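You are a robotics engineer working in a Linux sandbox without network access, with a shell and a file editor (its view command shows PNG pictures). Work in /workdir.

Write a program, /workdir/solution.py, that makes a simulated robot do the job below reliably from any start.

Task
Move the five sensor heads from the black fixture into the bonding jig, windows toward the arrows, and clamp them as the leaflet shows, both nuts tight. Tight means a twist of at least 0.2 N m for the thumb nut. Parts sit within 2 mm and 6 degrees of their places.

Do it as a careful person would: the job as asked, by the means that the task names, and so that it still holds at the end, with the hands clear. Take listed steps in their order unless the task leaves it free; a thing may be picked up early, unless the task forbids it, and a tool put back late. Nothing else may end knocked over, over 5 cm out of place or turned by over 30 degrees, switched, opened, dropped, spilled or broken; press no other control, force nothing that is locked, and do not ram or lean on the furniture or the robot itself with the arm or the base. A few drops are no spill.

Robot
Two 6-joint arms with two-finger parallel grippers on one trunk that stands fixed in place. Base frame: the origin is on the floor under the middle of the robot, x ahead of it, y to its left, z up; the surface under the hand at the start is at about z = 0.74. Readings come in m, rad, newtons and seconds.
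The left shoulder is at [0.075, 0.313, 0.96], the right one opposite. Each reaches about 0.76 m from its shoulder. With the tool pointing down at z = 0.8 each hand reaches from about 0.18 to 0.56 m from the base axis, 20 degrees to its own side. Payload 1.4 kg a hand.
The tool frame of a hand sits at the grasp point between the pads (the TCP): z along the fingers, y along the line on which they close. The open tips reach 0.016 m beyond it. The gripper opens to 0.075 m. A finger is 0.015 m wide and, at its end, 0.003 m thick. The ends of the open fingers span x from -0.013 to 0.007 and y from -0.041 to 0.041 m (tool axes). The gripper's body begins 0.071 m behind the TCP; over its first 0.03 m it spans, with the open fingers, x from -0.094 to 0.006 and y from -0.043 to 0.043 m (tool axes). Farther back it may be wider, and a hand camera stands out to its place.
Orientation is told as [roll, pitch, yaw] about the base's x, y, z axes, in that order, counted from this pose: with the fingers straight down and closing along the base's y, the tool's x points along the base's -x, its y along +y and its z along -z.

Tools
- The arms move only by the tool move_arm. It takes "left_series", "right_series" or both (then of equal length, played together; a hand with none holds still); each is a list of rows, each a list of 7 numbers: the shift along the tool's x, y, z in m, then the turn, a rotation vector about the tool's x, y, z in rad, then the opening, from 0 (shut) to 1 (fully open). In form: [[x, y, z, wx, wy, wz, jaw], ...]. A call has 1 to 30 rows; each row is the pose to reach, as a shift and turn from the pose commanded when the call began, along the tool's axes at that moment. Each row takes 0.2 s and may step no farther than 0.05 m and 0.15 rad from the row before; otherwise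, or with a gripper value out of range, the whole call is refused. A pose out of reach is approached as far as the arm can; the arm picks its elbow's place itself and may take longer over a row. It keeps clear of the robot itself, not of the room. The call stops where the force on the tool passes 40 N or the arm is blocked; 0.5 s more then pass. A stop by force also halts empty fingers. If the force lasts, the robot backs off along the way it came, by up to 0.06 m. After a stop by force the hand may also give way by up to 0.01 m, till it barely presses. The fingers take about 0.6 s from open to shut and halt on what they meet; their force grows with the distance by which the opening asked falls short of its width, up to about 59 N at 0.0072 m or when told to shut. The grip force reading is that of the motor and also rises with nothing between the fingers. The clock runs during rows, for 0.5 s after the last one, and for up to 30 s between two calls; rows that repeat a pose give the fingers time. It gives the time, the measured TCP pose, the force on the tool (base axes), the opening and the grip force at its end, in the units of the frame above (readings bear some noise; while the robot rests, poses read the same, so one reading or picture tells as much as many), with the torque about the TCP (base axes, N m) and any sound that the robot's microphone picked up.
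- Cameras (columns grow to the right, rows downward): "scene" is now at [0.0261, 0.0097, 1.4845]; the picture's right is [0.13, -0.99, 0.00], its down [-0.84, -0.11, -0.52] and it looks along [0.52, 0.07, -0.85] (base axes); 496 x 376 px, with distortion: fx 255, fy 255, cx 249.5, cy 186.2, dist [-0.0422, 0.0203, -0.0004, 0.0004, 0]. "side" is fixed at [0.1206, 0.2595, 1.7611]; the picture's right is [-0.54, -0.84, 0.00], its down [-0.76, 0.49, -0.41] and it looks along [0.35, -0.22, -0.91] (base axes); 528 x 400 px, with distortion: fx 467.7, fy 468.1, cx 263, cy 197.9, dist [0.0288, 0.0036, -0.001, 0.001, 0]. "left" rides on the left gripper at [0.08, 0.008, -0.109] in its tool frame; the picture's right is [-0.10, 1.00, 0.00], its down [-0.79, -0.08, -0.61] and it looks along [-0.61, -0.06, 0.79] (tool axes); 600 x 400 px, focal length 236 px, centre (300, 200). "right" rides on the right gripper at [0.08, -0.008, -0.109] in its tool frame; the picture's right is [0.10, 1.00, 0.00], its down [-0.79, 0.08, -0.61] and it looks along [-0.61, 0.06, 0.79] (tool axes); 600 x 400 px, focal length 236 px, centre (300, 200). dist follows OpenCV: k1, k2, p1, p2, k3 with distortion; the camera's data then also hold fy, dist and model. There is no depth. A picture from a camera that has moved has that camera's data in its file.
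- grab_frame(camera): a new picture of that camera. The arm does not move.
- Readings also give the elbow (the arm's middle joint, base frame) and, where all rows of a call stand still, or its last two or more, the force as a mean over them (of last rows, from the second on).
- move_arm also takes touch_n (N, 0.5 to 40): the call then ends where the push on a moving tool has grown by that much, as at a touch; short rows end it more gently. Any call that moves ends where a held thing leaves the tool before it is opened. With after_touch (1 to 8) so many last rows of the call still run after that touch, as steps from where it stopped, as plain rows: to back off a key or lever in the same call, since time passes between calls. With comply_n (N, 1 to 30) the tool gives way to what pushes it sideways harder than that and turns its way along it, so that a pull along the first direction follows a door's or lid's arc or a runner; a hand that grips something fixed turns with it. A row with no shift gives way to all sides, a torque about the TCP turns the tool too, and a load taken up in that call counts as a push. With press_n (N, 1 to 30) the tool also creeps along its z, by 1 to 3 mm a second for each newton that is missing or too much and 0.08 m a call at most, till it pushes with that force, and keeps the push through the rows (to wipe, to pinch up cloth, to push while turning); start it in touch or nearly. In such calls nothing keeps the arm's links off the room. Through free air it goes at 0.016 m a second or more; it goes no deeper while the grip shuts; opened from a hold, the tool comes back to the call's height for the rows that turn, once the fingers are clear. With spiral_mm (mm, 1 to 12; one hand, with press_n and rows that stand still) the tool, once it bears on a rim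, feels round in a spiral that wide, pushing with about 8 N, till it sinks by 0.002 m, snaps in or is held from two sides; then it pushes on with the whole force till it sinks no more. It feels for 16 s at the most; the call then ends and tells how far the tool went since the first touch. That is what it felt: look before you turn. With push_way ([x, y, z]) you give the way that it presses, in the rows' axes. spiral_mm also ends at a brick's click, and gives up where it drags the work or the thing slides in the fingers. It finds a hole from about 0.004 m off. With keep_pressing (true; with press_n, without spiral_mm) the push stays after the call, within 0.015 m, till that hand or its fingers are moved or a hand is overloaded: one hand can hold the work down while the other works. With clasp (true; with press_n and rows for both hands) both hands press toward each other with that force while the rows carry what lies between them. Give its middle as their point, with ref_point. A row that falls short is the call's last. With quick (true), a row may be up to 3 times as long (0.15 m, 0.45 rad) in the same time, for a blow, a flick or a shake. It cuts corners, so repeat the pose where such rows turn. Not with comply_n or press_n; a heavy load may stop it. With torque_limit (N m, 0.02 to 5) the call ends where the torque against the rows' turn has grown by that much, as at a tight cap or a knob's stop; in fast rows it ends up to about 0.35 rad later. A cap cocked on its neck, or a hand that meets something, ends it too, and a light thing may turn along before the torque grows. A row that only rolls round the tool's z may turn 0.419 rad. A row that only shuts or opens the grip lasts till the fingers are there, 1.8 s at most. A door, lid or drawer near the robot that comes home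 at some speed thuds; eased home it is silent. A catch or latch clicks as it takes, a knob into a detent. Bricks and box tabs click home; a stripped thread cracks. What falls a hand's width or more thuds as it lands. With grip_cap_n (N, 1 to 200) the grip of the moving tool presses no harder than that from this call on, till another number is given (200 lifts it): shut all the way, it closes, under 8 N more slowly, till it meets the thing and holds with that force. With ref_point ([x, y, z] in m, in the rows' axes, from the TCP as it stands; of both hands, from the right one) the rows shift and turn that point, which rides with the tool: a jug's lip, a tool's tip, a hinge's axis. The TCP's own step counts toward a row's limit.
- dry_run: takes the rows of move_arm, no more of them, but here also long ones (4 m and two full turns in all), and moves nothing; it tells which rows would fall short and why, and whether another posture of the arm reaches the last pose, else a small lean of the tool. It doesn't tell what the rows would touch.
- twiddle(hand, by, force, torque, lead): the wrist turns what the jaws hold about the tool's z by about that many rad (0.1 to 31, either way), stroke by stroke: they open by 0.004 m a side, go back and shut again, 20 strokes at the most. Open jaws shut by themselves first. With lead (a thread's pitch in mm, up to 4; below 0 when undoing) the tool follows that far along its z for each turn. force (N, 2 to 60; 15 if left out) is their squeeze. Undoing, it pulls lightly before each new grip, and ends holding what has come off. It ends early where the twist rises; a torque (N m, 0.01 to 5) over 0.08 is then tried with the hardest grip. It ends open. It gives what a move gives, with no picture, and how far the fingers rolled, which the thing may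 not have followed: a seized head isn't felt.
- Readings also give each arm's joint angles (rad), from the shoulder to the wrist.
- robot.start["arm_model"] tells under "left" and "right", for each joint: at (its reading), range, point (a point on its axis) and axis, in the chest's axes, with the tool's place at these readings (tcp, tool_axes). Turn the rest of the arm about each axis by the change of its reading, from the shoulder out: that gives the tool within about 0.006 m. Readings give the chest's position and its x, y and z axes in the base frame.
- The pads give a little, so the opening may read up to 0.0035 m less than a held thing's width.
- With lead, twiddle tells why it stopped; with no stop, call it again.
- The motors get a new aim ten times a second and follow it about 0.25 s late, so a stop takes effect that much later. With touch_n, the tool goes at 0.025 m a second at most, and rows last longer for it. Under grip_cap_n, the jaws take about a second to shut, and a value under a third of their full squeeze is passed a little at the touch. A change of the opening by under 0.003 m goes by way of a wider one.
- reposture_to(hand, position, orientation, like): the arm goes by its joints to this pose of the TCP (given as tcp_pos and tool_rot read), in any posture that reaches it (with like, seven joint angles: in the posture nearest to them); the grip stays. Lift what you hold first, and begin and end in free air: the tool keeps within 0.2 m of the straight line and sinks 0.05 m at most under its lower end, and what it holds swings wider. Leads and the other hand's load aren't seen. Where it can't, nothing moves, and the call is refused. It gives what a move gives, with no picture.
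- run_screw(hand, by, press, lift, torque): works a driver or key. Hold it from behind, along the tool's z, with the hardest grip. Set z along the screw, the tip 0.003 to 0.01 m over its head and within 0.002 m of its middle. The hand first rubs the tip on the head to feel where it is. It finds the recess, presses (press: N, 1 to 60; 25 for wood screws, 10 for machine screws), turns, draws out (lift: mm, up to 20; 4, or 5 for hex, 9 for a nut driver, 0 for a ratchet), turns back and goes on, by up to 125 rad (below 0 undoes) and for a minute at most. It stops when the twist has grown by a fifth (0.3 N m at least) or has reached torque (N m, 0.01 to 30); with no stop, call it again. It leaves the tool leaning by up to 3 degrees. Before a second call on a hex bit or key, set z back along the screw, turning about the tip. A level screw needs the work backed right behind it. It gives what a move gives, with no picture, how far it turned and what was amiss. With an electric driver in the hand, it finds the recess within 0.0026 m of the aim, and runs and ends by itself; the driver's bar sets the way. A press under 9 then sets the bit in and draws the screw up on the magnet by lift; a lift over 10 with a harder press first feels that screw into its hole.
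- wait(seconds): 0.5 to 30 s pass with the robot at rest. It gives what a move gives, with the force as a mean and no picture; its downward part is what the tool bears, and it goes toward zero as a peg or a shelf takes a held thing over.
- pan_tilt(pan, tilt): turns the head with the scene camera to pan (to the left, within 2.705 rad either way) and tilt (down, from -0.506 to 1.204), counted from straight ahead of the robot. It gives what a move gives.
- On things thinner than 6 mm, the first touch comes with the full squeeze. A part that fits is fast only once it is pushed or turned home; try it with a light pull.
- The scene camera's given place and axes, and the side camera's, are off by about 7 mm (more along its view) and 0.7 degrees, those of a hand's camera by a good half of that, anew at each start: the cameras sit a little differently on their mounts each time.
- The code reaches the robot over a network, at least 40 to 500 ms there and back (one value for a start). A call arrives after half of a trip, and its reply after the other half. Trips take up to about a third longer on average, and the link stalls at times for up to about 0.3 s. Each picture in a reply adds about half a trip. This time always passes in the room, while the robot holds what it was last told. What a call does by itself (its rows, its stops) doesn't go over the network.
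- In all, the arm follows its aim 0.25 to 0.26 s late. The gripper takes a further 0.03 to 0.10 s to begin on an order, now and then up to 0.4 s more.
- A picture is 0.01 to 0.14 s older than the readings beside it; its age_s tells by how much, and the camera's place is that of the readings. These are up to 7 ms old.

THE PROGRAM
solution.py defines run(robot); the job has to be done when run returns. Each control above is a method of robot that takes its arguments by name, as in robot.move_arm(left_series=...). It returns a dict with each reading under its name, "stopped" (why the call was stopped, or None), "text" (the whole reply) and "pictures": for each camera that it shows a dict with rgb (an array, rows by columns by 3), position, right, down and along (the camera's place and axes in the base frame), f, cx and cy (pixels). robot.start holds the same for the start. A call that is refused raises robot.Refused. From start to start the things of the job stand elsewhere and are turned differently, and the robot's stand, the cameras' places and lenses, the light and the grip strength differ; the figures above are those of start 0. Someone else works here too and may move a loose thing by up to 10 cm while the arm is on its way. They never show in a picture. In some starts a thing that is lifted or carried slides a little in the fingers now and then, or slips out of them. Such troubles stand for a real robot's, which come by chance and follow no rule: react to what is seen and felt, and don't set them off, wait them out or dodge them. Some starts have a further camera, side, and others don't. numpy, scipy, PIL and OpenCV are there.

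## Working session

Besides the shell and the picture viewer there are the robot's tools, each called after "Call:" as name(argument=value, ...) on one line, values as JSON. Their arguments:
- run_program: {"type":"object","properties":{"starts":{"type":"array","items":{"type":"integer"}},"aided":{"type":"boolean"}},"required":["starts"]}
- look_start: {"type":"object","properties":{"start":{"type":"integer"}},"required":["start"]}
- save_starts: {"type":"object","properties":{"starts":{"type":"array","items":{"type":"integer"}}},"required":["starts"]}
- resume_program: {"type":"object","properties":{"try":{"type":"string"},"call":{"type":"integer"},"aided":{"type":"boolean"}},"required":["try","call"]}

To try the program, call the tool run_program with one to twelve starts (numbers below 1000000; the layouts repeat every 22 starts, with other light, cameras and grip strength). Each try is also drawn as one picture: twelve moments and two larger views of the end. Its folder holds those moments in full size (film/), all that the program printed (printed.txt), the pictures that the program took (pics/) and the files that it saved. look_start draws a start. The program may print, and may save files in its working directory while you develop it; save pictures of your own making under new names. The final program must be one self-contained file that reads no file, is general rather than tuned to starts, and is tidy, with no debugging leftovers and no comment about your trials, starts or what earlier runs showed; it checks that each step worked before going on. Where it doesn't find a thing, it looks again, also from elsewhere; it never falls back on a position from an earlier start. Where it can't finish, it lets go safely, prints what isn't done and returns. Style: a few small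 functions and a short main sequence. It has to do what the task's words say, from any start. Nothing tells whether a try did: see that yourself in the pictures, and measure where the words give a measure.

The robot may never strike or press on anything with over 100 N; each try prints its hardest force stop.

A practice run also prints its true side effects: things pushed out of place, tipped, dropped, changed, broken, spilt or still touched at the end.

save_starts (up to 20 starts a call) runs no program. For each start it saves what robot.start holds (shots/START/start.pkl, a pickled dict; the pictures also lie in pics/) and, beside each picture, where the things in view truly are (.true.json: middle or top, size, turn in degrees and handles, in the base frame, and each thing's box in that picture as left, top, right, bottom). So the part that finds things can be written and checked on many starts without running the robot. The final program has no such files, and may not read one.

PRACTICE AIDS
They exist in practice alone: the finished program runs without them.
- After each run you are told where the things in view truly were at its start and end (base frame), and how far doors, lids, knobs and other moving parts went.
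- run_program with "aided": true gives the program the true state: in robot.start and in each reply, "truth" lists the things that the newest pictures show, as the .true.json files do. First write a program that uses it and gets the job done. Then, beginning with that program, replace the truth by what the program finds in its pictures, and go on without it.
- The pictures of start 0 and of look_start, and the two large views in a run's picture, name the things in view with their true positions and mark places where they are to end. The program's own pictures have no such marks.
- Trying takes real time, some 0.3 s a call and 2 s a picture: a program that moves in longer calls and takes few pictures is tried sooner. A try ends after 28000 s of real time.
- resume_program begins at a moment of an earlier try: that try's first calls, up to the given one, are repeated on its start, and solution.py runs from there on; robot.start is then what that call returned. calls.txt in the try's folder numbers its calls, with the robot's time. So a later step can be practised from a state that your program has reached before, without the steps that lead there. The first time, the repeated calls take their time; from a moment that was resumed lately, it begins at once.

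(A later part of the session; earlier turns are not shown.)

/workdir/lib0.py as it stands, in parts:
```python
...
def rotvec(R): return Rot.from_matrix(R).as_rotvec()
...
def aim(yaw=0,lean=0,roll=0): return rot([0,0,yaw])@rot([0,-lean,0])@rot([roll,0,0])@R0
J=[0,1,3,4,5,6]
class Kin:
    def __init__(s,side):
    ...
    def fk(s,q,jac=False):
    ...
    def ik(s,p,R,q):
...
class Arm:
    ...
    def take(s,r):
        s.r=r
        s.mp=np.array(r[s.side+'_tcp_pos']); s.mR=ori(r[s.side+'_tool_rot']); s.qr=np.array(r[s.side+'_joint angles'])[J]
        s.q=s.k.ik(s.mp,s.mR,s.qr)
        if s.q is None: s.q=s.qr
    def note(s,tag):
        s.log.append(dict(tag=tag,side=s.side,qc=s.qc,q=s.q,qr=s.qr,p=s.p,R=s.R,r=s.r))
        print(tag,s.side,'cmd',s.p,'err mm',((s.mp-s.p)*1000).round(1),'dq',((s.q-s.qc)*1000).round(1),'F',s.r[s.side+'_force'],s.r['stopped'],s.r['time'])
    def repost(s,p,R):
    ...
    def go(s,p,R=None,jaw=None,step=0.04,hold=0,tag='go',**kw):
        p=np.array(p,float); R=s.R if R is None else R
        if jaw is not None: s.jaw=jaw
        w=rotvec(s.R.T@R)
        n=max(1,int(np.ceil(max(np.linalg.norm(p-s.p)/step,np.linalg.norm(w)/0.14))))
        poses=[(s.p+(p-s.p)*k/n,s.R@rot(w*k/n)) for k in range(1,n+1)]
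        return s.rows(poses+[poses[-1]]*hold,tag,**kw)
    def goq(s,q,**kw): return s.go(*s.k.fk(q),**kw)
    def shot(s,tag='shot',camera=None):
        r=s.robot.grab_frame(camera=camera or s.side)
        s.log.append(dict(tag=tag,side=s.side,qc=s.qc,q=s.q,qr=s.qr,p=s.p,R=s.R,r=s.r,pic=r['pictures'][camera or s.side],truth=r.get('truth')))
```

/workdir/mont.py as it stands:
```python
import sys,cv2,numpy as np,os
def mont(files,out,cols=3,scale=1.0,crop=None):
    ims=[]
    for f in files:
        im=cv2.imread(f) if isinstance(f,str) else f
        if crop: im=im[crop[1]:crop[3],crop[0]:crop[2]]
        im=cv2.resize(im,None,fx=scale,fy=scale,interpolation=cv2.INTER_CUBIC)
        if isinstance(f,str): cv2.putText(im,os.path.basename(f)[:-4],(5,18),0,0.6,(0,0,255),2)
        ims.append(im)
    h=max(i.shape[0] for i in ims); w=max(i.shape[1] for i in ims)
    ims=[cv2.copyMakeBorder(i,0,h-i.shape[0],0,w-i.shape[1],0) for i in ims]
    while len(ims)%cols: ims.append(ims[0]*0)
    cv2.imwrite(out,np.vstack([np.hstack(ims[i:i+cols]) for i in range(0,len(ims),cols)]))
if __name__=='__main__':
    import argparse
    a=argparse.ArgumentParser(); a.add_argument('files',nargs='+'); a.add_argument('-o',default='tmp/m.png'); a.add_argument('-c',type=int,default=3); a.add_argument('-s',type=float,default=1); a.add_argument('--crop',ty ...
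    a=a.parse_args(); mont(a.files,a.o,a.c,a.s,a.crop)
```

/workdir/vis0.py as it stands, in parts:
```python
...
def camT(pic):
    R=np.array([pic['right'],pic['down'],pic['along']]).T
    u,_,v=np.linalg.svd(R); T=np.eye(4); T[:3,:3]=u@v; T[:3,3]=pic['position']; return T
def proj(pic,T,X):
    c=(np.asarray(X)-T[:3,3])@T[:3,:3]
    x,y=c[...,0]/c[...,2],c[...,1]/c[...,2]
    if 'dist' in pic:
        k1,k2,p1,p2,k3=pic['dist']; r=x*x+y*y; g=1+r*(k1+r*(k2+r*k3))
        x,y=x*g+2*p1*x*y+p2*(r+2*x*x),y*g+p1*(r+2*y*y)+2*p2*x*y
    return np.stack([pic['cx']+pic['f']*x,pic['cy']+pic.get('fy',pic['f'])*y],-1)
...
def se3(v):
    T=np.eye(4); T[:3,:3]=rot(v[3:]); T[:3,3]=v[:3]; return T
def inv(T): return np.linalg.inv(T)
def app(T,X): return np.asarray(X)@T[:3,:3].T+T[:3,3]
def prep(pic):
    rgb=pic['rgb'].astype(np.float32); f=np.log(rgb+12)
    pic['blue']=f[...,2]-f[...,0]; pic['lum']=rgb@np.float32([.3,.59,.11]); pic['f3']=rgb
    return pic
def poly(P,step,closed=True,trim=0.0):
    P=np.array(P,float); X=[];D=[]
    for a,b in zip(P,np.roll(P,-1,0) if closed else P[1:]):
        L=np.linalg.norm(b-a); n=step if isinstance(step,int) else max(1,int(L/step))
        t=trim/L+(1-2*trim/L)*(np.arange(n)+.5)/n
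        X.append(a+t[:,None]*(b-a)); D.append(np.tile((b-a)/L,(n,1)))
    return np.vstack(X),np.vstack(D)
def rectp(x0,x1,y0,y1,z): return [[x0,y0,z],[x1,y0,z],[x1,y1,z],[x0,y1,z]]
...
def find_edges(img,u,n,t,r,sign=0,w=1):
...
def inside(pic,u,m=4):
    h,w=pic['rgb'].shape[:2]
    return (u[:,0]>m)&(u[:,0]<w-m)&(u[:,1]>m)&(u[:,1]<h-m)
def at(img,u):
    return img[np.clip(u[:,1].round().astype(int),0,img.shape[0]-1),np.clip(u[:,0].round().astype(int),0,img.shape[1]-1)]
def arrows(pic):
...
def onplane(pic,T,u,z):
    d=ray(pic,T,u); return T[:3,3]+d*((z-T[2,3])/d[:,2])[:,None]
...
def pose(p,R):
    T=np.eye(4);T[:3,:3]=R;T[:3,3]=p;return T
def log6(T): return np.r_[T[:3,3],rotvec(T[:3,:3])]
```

View /workdir/tmp/m.png

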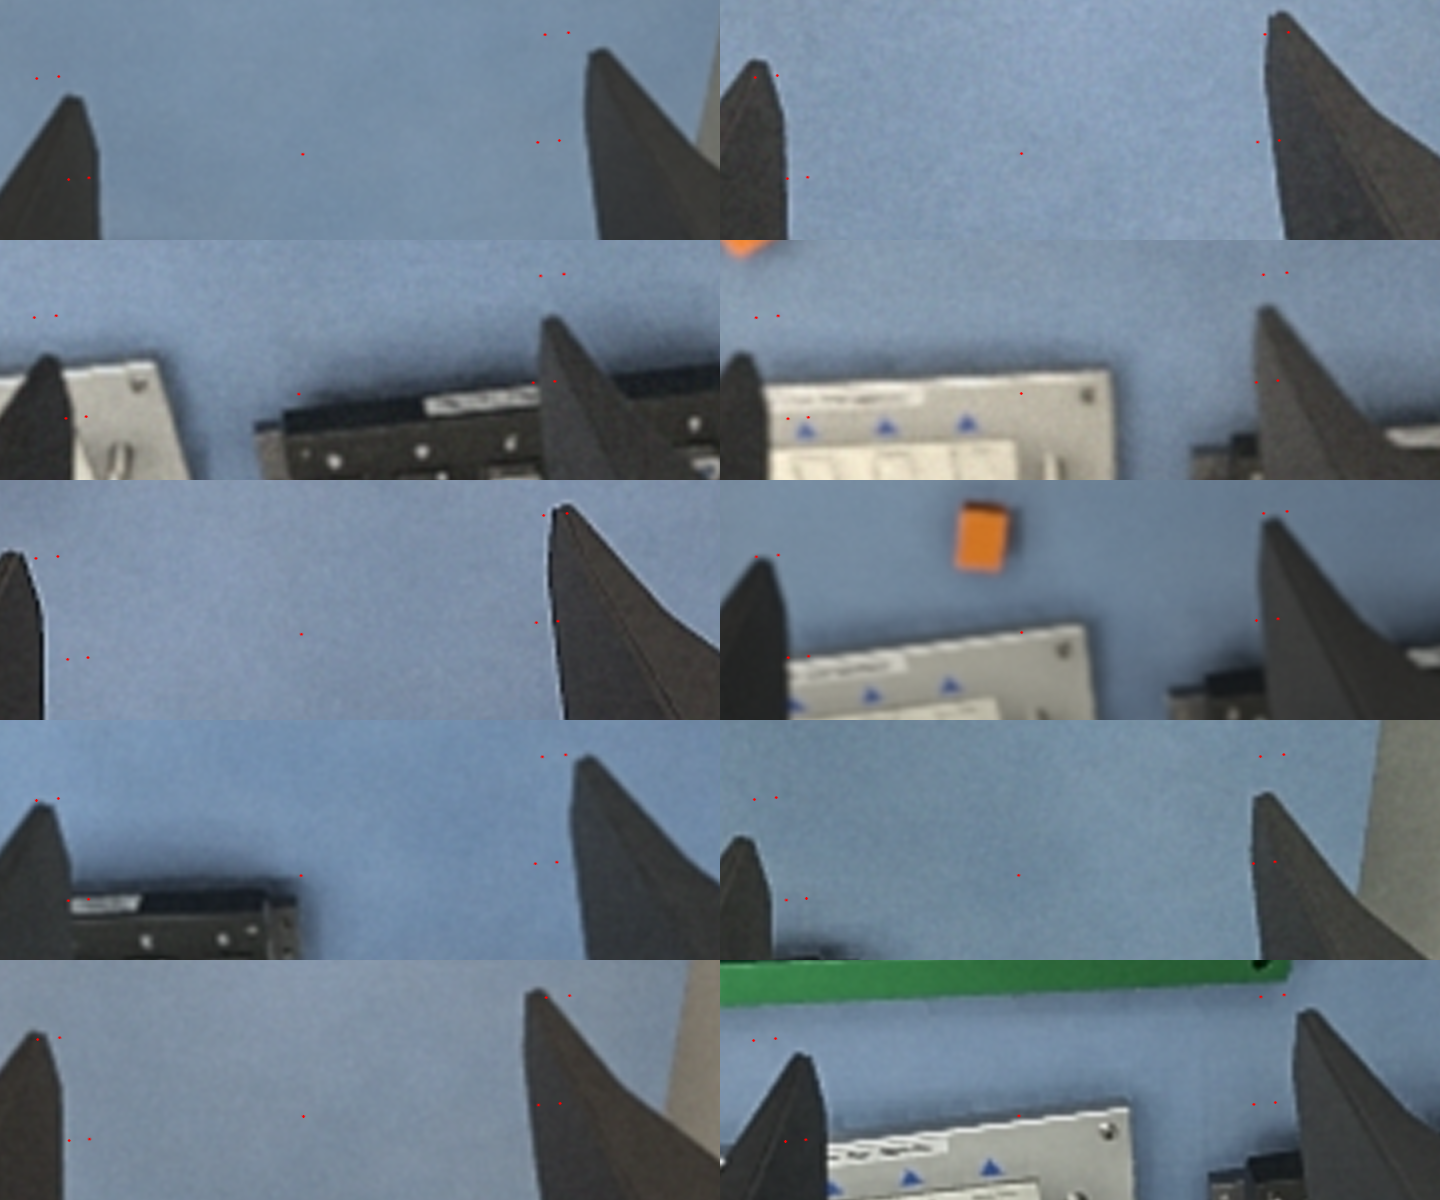

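```bash
cd /workdir; python3 - <<'EOF'
s=open('lib0.py').read()
s=s.replace("        print(tag,s.side,'cmd'","        if LOUD: print(tag,s.side,'cmd'").replace("J=[0,1,3,4,5,6]","J=[0,1,3,4,5,6]\nLOUD=False")
s=s.replace("""        if s.q is None: s.q=s.qr
""","""        p,R,Jm=s.k.fk(s.qr,True); w=np.array([1/.15e-3]*3+[1/.7e-3]*3)
        s.q=s.qr+np.linalg.lstsq(np.vstack([Jm*w[:,None],np.eye(6)/.7e-3]),np.r_[w*np.r_[s.mp-p,rotvec(s.mR@R.T)],np.zeros(6)])[0]
""")
open('lib0.py','w').write(s)
EOF
cat > p3.py <<'EOF'
def run(robot):
    log=[]
    L,Rr=Arm(robot,'left',log),Arm(robot,'right',log)
    Rr.go([0.3,-0.4,0.97],aim(),jaw=0.2)
    L.go([0.3,0.3,0.95],aim(),jaw=0.2)
    rng=np.random.default_rng(1)
    d=np.array([9,33,19,19,17,17])*1e-3; b=np.array([0,6,3,0,0,0])*1e-3
    for A,g,p,R,pics in [(L,1,[0.53,0.05,0.83],aim(0,0.45),True),(Rr,-1,[0.42,-0.1,0.83],aim(0,0.1),False)]:
        A.go([0.4,0.15*g,0.9],aim()); A.go(p,R,hold=3); q0=A.q.copy()
        for i in range(110):
            s=np.where(rng.uniform(-1,1,6)*0.015+q0-A.q>0,1,-1)
            qc=A.q-b+s*(d+rng.uniform(-0.004,0.012,6))
            A.goq(qc,tag='step',hold=1)
            if pics: A.shot('stepshot')
        A.go([0.4,0.15*g,0.9],aim()); A.go([0.3,0.4*g,0.95],aim())
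    for A,g in [(L,1),(Rr,-1)]:
        A.go([0.4,0.15*g,0.9],aim())
        n=0
        while n<25:
            yaw=-g*rng.uniform(-0.6,1.9); lean=rng.uniform(-0.1,0.6)
            R=aim(yaw,lean); z=rng.uniform(0.83,0.87)
            c=np.array([0.5,rng.uniform(-0.1,0.1),0]); 
            dd=R@np.array([-0.3,0,0.95]); cam=R@np.array([.08,0,-.109]); t=(z+cam[2]-0.75)/-dd[2]
            p=c-cam-dd*t; p[2]=z
            q=A.k.ik(p,R,A.qc)
            if q is None or q[2]<0.45 or abs(q[5])>1.95 or abs(q[3])>1.45 or p[0]>0.6: continue
            A.go(p,R,hold=5); A.shot('jig'); n+=1
        A.go([0.4,0.15*g,0.9],aim()); A.go([0.3,0.4*g,0.95],aim())
    pickle.dump(log,open('log.pkl','wb'))
EOF
cat lib0.py p3.py > solution.py
```

```text
(no output)
```

Call:
run_program(starts=[0,12])

```text
start 0: the program ran to its end; ended at 533 s after 446 calls; force stops 0; side effects: none; picture: runs/007_start0/film.png
truly, at the start (base frame, m): sensor head middle [0.52, 0.363, 0.779], turned -90.0 degrees; pressure pad middle [0.369, -0.23, 0.745], turned -71.0 degrees; sensor head middle [0.52, 0.324, 0.779], turned -90.0 degrees; pressure pad middle [0.394, -0.082, 0.745], turned 91.0 degrees; sensor head middle [0.52, 0.285, 0.779], turned -90.0 degrees; pressure pad middle [0.405, 0.021, 0.745], turned -106.0 degrees; sensor head middle [0.52, 0.246, 0.779], turned -90.0 degrees; pressure pad middle [0.658, -0.19, 0.745], turned 4.0 degrees; sensor head middle [0.52, 0.207, 0.779], turned -90.0 degrees; pressure pad middle [0.402, -0.14, 0.745], turned -145.0 degrees; clamp bar middle [0.625, 0.264, 0.745], turned 75.0 degrees; thumb nut middle [0.638, 0.033, 0.747], turned 29.0 degrees; thumb nut middle [0.406, -0.027, 0.747], turned -137.0 degrees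; kitting tray middle [0.505, -0.305, 0.744], turned -90.0 degrees
truly, at the end (base frame, m): sensor head middle [0.52, 0.363, 0.779], turned -90.0 degrees; pressure pad middle [0.369, -0.23, 0.745], turned -71.0 degrees; sensor head middle [0.52, 0.324, 0.779], turned -90.0 degrees; pressure pad middle [0.394, -0.082, 0.745], turned 91.0 degrees; sensor head middle [0.52, 0.285, 0.779], turned -90.0 degrees; pressure pad middle [0.405, 0.021, 0.745], turned -106.0 degrees; sensor head middle [0.52, 0.246, 0.779], turned -90.0 degrees; pressure pad middle [0.658, -0.19, 0.745], turned 4.0 degrees; sensor head middle [0.52, 0.207, 0.779], turned -90.0 degrees; pressure pad middle [0.402, -0.14, 0.745], turned -145.0 degrees; clamp bar middle [0.625, 0.264, 0.745], turned 75.0 degrees; thumb nut middle [0.638, 0.033, 0.747], turned 29.0 degrees; thumb nut middle [0.406, -0.027, 0.747], turned -137.0 degrees; kitting tray middle [0.505, -0.305, 0.744], turned -90.0 degrees

start 12: the program ran to its end; ended at 541 s after 446 calls; force stops 0; side effects: none; picture: runs/007_start12/film.png
truly, at the start (base frame, m): sensor head middle [0.52, 0.413, 0.779], turned -90.0 degrees; pressure pad middle [0.361, 0.028, 0.745], turned 15.0 degrees; sensor head middle [0.52, 0.374, 0.779], turned -90.0 degrees; pressure pad middle [0.582, -0.062, 0.745], turned -137.0 degrees; sensor head middle [0.52, 0.335, 0.779], turned -90.0 degrees; pressure pad middle [0.575, -0.346, 0.749], turned -150.0 degrees; sensor head middle [0.52, 0.296, 0.779], turned -90.0 degrees; pressure pad middle [0.673, -0.153, 0.745], turned -138.0 degrees; sensor head middle [0.52, 0.257, 0.779], turned -90.0 degrees; pressure pad middle [0.365, -0.083, 0.745], turned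 21.0 degrees; clamp bar middle [0.631, 0.018, 0.745], turned -87.0 degrees; thumb nut middle [0.304, -0.155, 0.747], turned 136.0 degrees; thumb nut middle [0.463, -0.437, 0.747], turned -81.0 degrees; kitting tray middle [0.526, -0.263, 0.744], turned -90.0 degrees
truly, at the end (base frame, m): sensor head middle [0.52, 0.413, 0.779], turned -90.0 degrees; pressure pad middle [0.361, 0.028, 0.745], turned 15.0 degrees; sensor head middle [0.52, 0.374, 0.779], turned -90.0 degrees; pressure pad middle [0.582, -0.062, 0.745], turned -137.0 degrees; sensor head middle [0.52, 0.335, 0.779], turned -90.0 degrees; pressure pad middle [0.575, -0.346, 0.749], turned -150.0 degrees; sensor head middle [0.52, 0.296, 0.779], turned -90.0 degrees; pressure pad middle [0.673, -0.153, 0.745], turned -138.0 degrees; sensor head middle [0.52, 0.257, 0.779], turned -90.0 degrees; pressure pad middle [0.365, -0.083, 0.745], turned 21.0 degrees; clamp bar middle [0.631, 0.018, 0.745], turned -87.0 degrees; thumb nut middle [0.304, -0.155, 0.747], turned 136.0 degrees; thumb nut middle [0.463, -0.437, 0.747], turned -81.0 degrees; kitting tray middle [0.526, -0.263, 0.744], turned -90.0 degrees
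```

```bash
cd /workdir; for r in runs/007*; do ls -l --time-style=full-iso $r/solution.py $r/log.pkl $r/film.png | awk '{print $5,$7,$9}'; done; df -h . | tail -1; cat >> vis0.py <<'EOF'
def plot(series,out,size=(500,380),cols=3):
    ims=[]
    for title,sets in series:
        im=np.full((size[1],size[0],3),255,np.uint8)
        X=np.concatenate([s[0] for s in sets]);Y=np.concatenate([s[1] for s in sets])
        x0,x1,y0,y1=X.min(),X.max()+1e-9,Y.min(),Y.max()+1e-9
        f=lambda x,y:(int(40+(x-x0)/(x1-x0)*(size[0]-55)),int(size[1]-25-(y-y0)/(y1-y0)*(size[1]-50)))
        def ticks(a,b):
            st=10**np.floor(np.log10((b-a)/3)); st*=1 if (b-a)/st<8 else (2 if (b-a)/st<16 else 5)
            return np.arange(np.ceil(a/st)*st,b,st)
        for x in ticks(x0,x1): cv2.line(im,f(x,y0),f(x,y1),(220,)*3); cv2.putText(im,'%g'%round(x,6),(f(x,y0)[0]-10,size[1]-8),0,.38,0)
        for y in ticks(y0,y1): cv2.line(im,f(x0,y),f(x1,y),(220,)*3); cv2.putText(im,'%g'%round(y,6),(2,f(x0,y)[1]+4),0,.38,0)
        for s,c in zip(sets,[(255,0,0),(0,0,255),(0,150,0),(0,150,200),(200,0,200),(0,0,0)]):
            for x,y in zip(*s): cv2.circle(im,f(x,y),2,c,-1)
        cv2.putText(im,title,(45,15),0,.5,0); ims.append(im)
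    mont(ims,out,cols)
EOF
cat > an.py <<'EOF'
from vis0 import *
S=[]
for side in ['left','right']:
  D={}
  for run in ['0','12']:
    log=pickle.load(open(f'runs/007_start{run}/log.pkl','rb'))
    G=[l for l in log if l['tag']=='step' and l['side']==side]
    q=np.array([l['q'] for l in G]);qc=np.array([l['qc'] for l in G])
    D[run]=((qc[1:]-q[:-1])*1000,(q[1:]-q[:-1])*1000)
  for j in range(6): S.append((f'{side} J{j+1} move vs cmd-q',[(a[:,j],b[:,j]) for a,b in D.values()]))
plot(S,'tmp/m.png')
EOF
python3 an.py
```

```text
1231818 00:00:00.000000000 runs/007_start0/film.png
115941513 06:33:36.451288051 runs/007_start0/log.pkl
5245 06:26:28.957382874 runs/007_start0/solution.py
1202497 00:00:00.000000000 runs/007_start12/film.png
115941270 06:33:30.911288300 runs/007_start12/log.pkl
5245 06:26:28.804932079 runs/007_start12/solution.py
/dev/vda        252G  2.0G   80G   3% /
```

View /workdir/tmp/m.png

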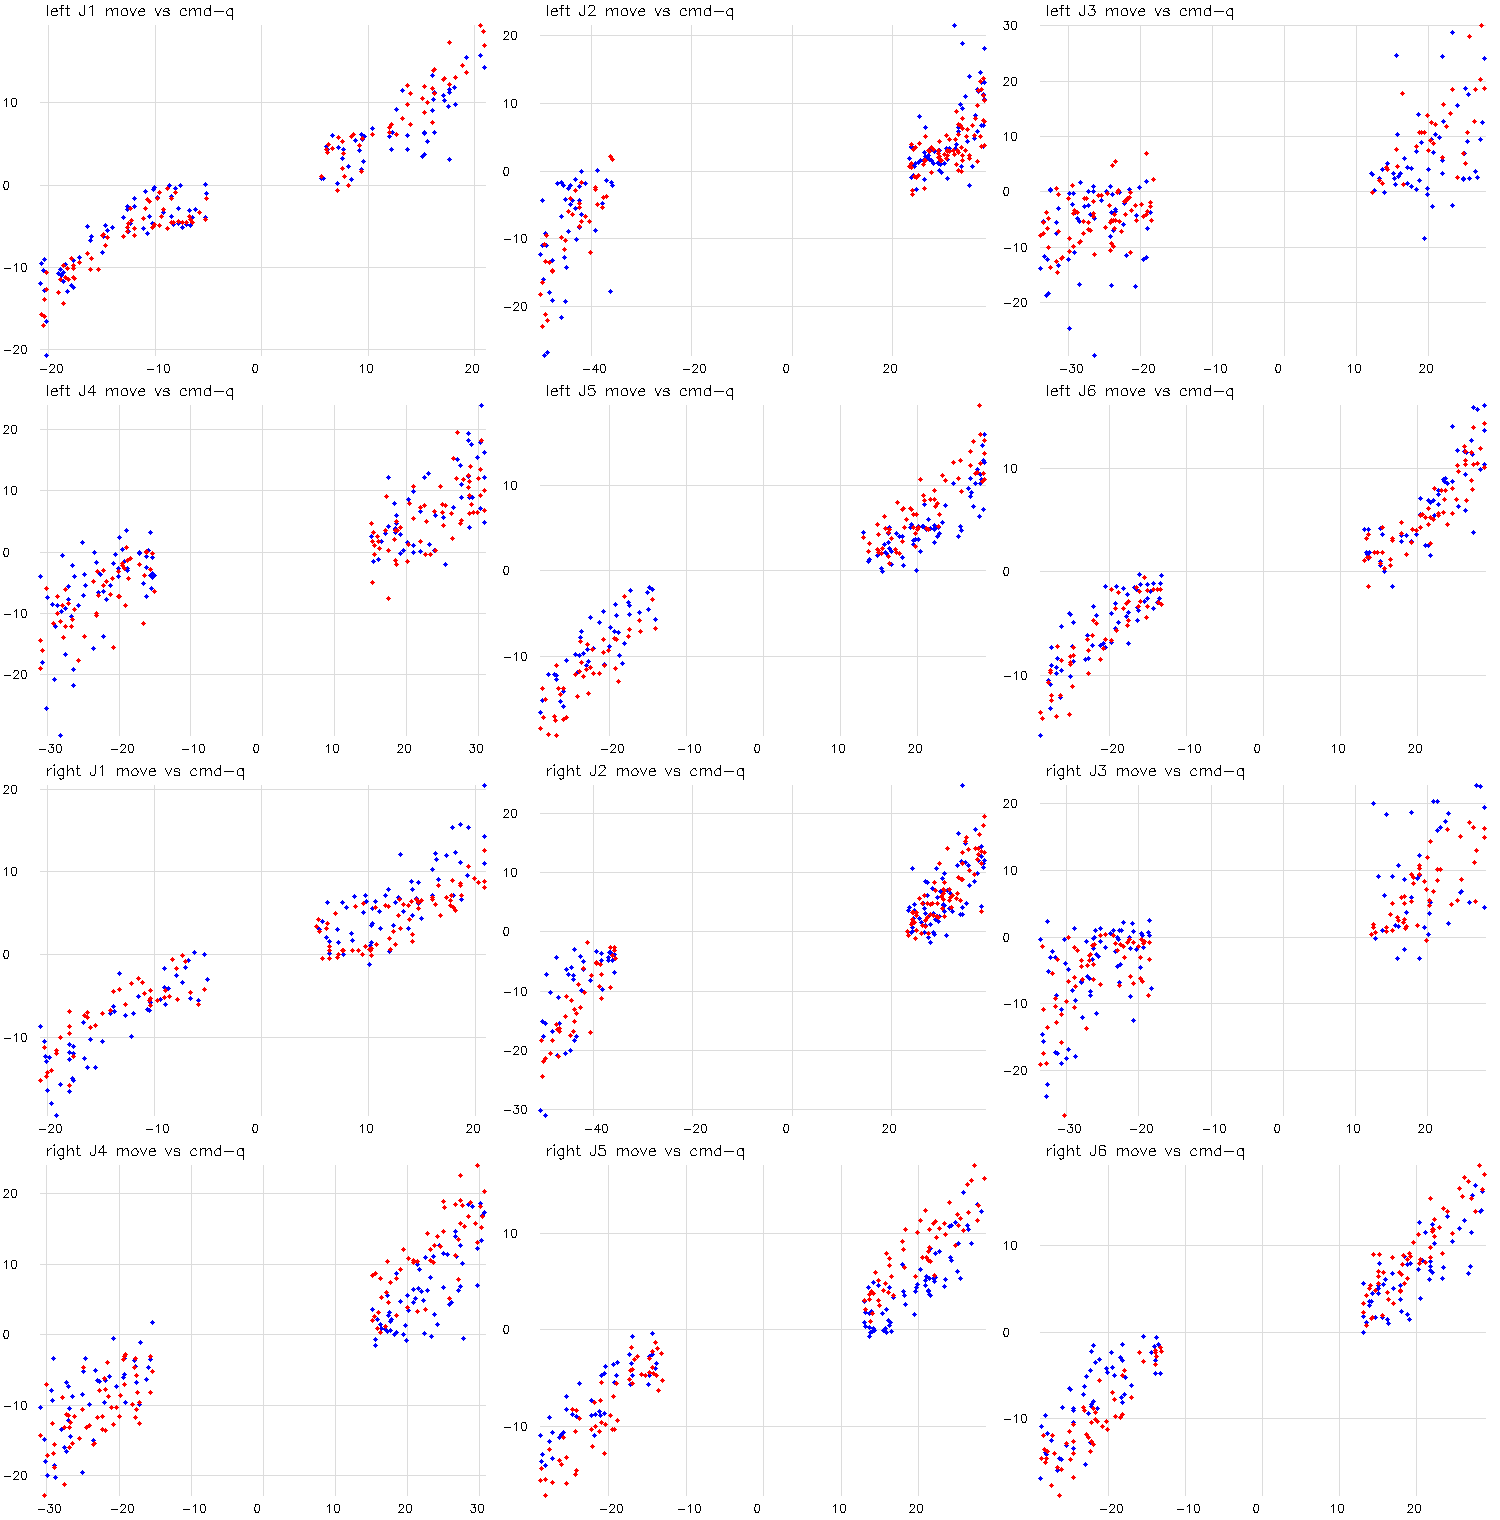

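```bash
cd /workdir; cat > trk.py <<'EOF'
from vis0 import *
def ring(c,r,n):
    a=2*np.pi*(np.arange(n)+.5)/n; e=np.c_[np.cos(a),np.sin(a),0*a]
    return np.array(c)+r*e,np.c_[-e[:,1],e[:,0],0*a]
def jig_edges():
    parts=[(poly(rectp(-.0474,.0474,-.13415,.13415,0),.006,trim=.004),1,0)]
    for k in range(-2,3):
        y=k*.036
        parts.append((poly([[-.0315,y,0],[-.0213,y-.00558,0],[-.0213,y+.00558,0]],3,trim=.002),-1,1))
    parts.append((poly(rectp(-.01785,.01785,-.0918,.0918,.00375),.008,trim=.002),0,-1))
    X=np.vstack([p[0][0] for p in parts]);D=np.vstack([p[0][1] for p in parts])
    b=np.concatenate([np.full(len(p[0][0]),p[1]) for p in parts]);l=np.concatenate([np.full(len(p[0][0]),p[2]) for p in parts])
    return X,D,b,l
JX,JD,JB,JL=jig_edges()
def pr(pic,T,X):
    c=app(T,X); return np.c_[pic['cx']+pic['f']*c[:,0]/c[:,2],pic['cy']+pic['f']*c[:,1]/c[:,2]],c
def solve(pic,T,T0,sig,X,uo,n,scale,iters=5):
    for _ in range(iters):
        u,c=pr(pic,T,X); r=np.sum((u-uo)*n,1)
        g=(np.c_[n,-np.sum(n*c[:,:2],1)/c[:,2]]*pic['f']/c[:,2:])@T[:3,:3]
        Jm=np.c_[g,np.cross(X,g)]; w=1/(1+(r/scale)**2)**2/max(scale,.3)**2
        H=Jm.T@(Jm*w[:,None])+np.diag(sig**-2.); 
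        T=T@se3(-np.linalg.solve(H,Jm.T@(w*r)+log6(inv(T0)@T)/sig**2))
    return T,r,H
def track(pic,T,radii=(10,6,3,2,1.5)):
    T0=T; dark=cv2.erode(pic['lum'],np.ones((7,7)))
    for r in radii:
        u,c=pr(pic,T,JX); k=(c[:,2]>.03)&inside(pic,u); k&=at(dark,u)>55
        X,D,u=JX[k],JD[k],u[k]
        t=pr(pic,T,X+1e-4*D)[0]-u; t/=np.linalg.norm(t,axis=1)[:,None]; n=np.c_[-t[:,1],t[:,0]]
        if r>=3: off,g=find_edges(pic['blue'],u,n,t,r,JB[k]); ok=(g>.04)
        else:
            off,g=find_edges(pic['f3'],u,n,t,r,0); o2,g2=find_edges(pic['lum'],u,n,t,r,JL[k]); m=JL[k]!=0
            off[m],g[m]=o2[m],g2[m]; ok=g>8
        T,res,H=solve(pic,T,T0,np.array([.02]*3+[.1]*3),X[ok],(u+off[:,None]*n)[ok],n[ok],r/3)
    return T,(np.abs(res)<.6).sum(),k.sum(),H
def acquire(pic,T):
    A=arrows(pic)
    if len(A)<2: return None
    Tc=inv(T); W=onplane(pic,Tc,A,0); k=(np.abs(W[:,0]+.025)<.045)&(np.abs(W[:,1])<.14)
    A=A[k][np.argsort(W[k,1])]; best=None
    if not 2<=len(A)<=5: return None
    for s in range(6-len(A)):
        AX=np.array([[-.0247,(k-2+s)*.036,0] for k in range(len(A))])
        v=least_squares(lambda v:np.r_[(proj(pic,Tc@se3(v),AX)-A).ravel()/.5,v/[.01,.01,.01,.05,.05,.05]],np.zeros(6)).x
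        o=track(pic,inv(Tc@se3(v)),(16,10,6,3,2,1.5))
        if best is None or o[1]>best[1]: best=o
    return best
EOF
cat > an.py <<'EOF'
from trk import *
for run,jy in [('0',0),('12',.05)]:
    log=pickle.load(open(f'runs/007_start{run}/log.pkl','rb')); W=se3(np.array([.5,jy,.752,0,0,0])); out=[]
    for l in log:
        if 'pic' not in l: continue
        pic=prep(l['pic']); o=acquire(pic,inv(camT(pic))@W)
        if o is None: print('none',l['tag']); continue
        if o[1]<.75*o[2]: print('bad',l['tag'],o[1],o[2]); continue
        out.append({k:l[k] for k in ['tag','side','q','qc','r']}|dict(T=W@inv(o[0]),cam=camT(pic),n=o[1:3],H=o[3])); l['pic']=0
    pickle.dump(out,open(f'tmp/obs{run}.pkl','wb')); print(len(out),np.median([o['n'] for o in out],0))
EOF
time python3 an.py
```

```text
none stepshot
none stepshot
none stepshot
none stepshot
none stepshot
none stepshot
bad jig 90 122
bad jig 41 174
none jig
none jig
bad jig 133 188
149 [177. 179.]
bad stepshot 46 127
bad stepshot 81 129
bad stepshot 88 123
none stepshot
none stepshot
none jig
none jig
bad jig 13 99
none jig
none jig
none jig
149 [147. 150.]
real	0m13.149s
user	0m12.899s
sys	0m0.452s
```

```bash
cd /workdir; cat > an.py <<'EOF'
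from trk import *
S=[]
MOUNT={'left':se3(np.array([.08,.008,-.1103,-.497,-.548,1.601])),'right':se3(np.array([.08,-.008,-.1096,-.534,-.484,1.4148]))}
for run in ['0','12']:
  O=pickle.load(open(f'tmp/obs{run}.pkl','rb'))
  for side in ['left','right']:
    G=[l for l in O if l['side']==side and l['tag']=='jig']; K=Kin(side); C=MOUNT[side]
    m=np.array([log6(inv(pose(*K.fk(l['q'])))@l['cam']@inv(C)) for l in G]); print(run,side,len(G),'given mount',(m.mean(0)*1000).round(1),(m.std(0)*1000).round(1))
    def grav(q):
        p,R,Jm=K.fk(q,True); g=np.array([0,0,-1.]); 
        pc=R@np.array([-.03,0,-.12]); return Jm[:3].T@g+Jm[3:].T@np.cross(pc,g)
    for l in G: l['g']=grav(l['q']); l['s']=np.clip((l['qc']-l['q']+[0,.006,.003,0,0,0])/np.array([7,28,17,17,14,14])*1e3,-1,1)
    for name,use in [('joints+mount',[1,1,0,0,0]),('+backlash',[1,1,1,0,0]),('+both',[1,1,1,1,0]),('+both+gain',[1,1,1,1,1])]:
        def res(x,raw=False):
            a=x.reshape(5,6)*np.array(use)[:,None]; out=[]
            for l in G:
                T=pose(*K.fk(l['q']+a[0]+a[2]*l['s']+a[3]*l['g']+a[4]*(l['q']-G[0]['q'])))@se3(a[1]); Tt=l['T']@inv(C)
                out.append(np.r_[(Tt[:3,3]-T[:3,3])*1000,np.degrees(rotvec(Tt[:3,:3]@T[:3,:3].T))*3])
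            return np.array(out) if raw else np.r_[np.ravel(out),x/np.r_[[.05]*6,[.005]*3,[.01]*3,[.01]*6,[.2]*6,[.05]*6]*.5]
        o=least_squares(res,np.zeros(30),x_scale=.01,max_nfev=8); print(name,(res(o.x,1).std(0)/[1,1,1,3,3,3]).round(2)); 
        if name in('+both+gain','+both'): print((o.x.reshape(5,6)*1000).round(1)[np.array(use)>0])
        if name=='+backlash': a=o.x.reshape(5,6)
    if side=='left':
        G=[l for l in O if l['tag']=='stepshot']
        ql=np.array([K.ik(*(lambda T:(T[:3,3],T[:3,:3]))(l['T']@inv(C)@inv(se3(a[1]))),l['q']) for l in G]); q=np.array([l['q'] for l in G]); qc=np.array([l['qc'] for l in G])
        for j in range(6): S.append((f'{run} J{j+1} link-motor vs cmd-motor',[((qc-q)[:,j]*1000,(ql-q)[:,j]*1000)]))
plot(S,'tmp/m.png')
EOF
time python3 an.py
```

```text
0 left 24 given mount [-0.3 -0.1  0.3 -1.6  1.1  0.4] [0.2 0.2 0.3 0.5 0.8 0.4]
joints+mount [0.92 1.49 1.62 0.37 0.49 0.15]
+backlash [1.03 1.11 1.55 0.34 0.43 0.1 ]
+both [0.89 1.   0.75 0.28 0.44 0.1 ]
[[  2.3 -99.3  62.5 -34.8  -9.2 -13.2]
 [  2.7  -5.8  12.4  12.   -7.7   1.6]
 [ -3.1  -1.5  -0.1   2.   -2.3  -2.3]
 [ -0.  133.2 -93.3 111.3 455.8   9.3]]
+both+gain [0.98 0.84 0.69 0.25 0.42 0.11]
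[[   3.7  -59.    42.6  -35.9   -1.4  -13.6]
 [   0.5   -5.7   10.5   11.5  -15.     1.6]
 [  -3.3   -1.7   -0.     0.4   -1.6   -1.7]
 [   0.    54.5  -31.5  150.1 -135.7    7.4]
 [  -5.8   -4.1  -15.4   -4.3  -32.7    0.3]]
0 right 21 given mount [ 0.4  0.2 -0.4 -0.9 -0.7  0.4] [0.4 0.5 0.3 1.1 1.5 0.7]
joints+mount [1.48 7.72 1.09 0.2  0.27 0.15]
+backlash [1.67 7.39 0.81 0.25 0.3  0.21]
+both [1.59 7.09 0.82 0.37 0.33 0.21]
[[  -1.5   57.3 -158.3   86.8   46.6  -27.4]
 [  -4.1    1.6   10.2   -1.8   -1.5   -1.4]
 [   3.1   -4.5   -6.7  -10.6   -2.4   -1.7]
 [  -0.   -23.4  272.4  158.5 -964.1   12.8]]
+both+gain [1.39 6.79 0.92 0.25 0.27 0.31]
[[  -3.1   83.8 -181.3   83.8   49.3  -27.9]
 [  -5.     1.5    4.9   -2.6   -5.9   -1.4]
 [   3.    -4.4   -6.9  -10.8   -4.4   -2.4]
 [   0.   -48.8  333.2  174.1   90.9   26.5]
 [ -44.1   20.1   20.7   23.2    8.2   -1. ]]
12 left 23 given mount [-0.  -0.  -0.3 -0.2  0.   1.7] [0.4 0.3 0.2 0.5 0.9 0.6]
joints+mount [2.3  1.89 3.7  0.62 0.41 0.16]
+backlash [2.1  1.77 3.38 0.54 0.45 0.13]
+both [1.64 1.67 1.64 0.49 0.51 0.15]
[[ -10.  -206.   218.3  -76.8  -59.6  -15. ]
 [   3.8   -1.6   15.8   -8.5  -15.9    0.9]
 [  -1.7    0.3   -0.4    4.1   -4.4   -1.9]
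 [  -0.   218.1 -461.2   75.7  794.     2.2]]
+both+gain [1.42 1.07 1.4  0.41 0.38 0.22]
[[ -10.2 -190.   328.8 -112.7  -62.6  -24.1]
 [  -0.9   -1.9   13.7  -10.8  -29.2    1.3]
 [  -2.7   -1.3   -1.     3.3   -2.2   -3.5]
 [  -0.   140.3 -667.4   86.1   58.6   26.9]
 [  16.4  -55.3  -66.   -61.2  -57.6    8.2]]
12 right 21 given mount [-0.8 -0.2  0.3  0.6  0.2  1.5] [0.3 0.7 0.2 0.6 0.3 0.5]
joints+mount [0.86 1.1  1.11 0.25 0.32 0.15]
+backlash [0.69 0.66 1.   0.23 0.32 0.12]
+both [0.52 0.56 0.56 0.22 0.31 0.12]
[[  7.9 -53.    7.6  -7.4  12.6  -8.8]
 [  2.    0.5   3.9   2.6  -1.3  -0.4]
 [ -3.1  -2.1  -1.6  -0.8  -1.   -1.1]
 [ -0.   69.7  18.  170.8 304.3  11.7]]
+both+gain [0.45 0.49 0.58 0.21 0.27 0.15]
[[   7.9  -27.3   -2.5   -0.2    2.3   -6.3]
 [   0.2    0.4    4.     3.1  -10.3   -0.3]
 [  -3.2   -1.7   -0.8   -1.    -0.9   -1.7]
 [   0.    17.    52.1   91.6 -206.1   12.5]
 [  -2.2   -1.6  -11.6  -16.   -30.8    2.6]]
real	0m14.112s
user	0m14.183s
sys	0m0.084s
```

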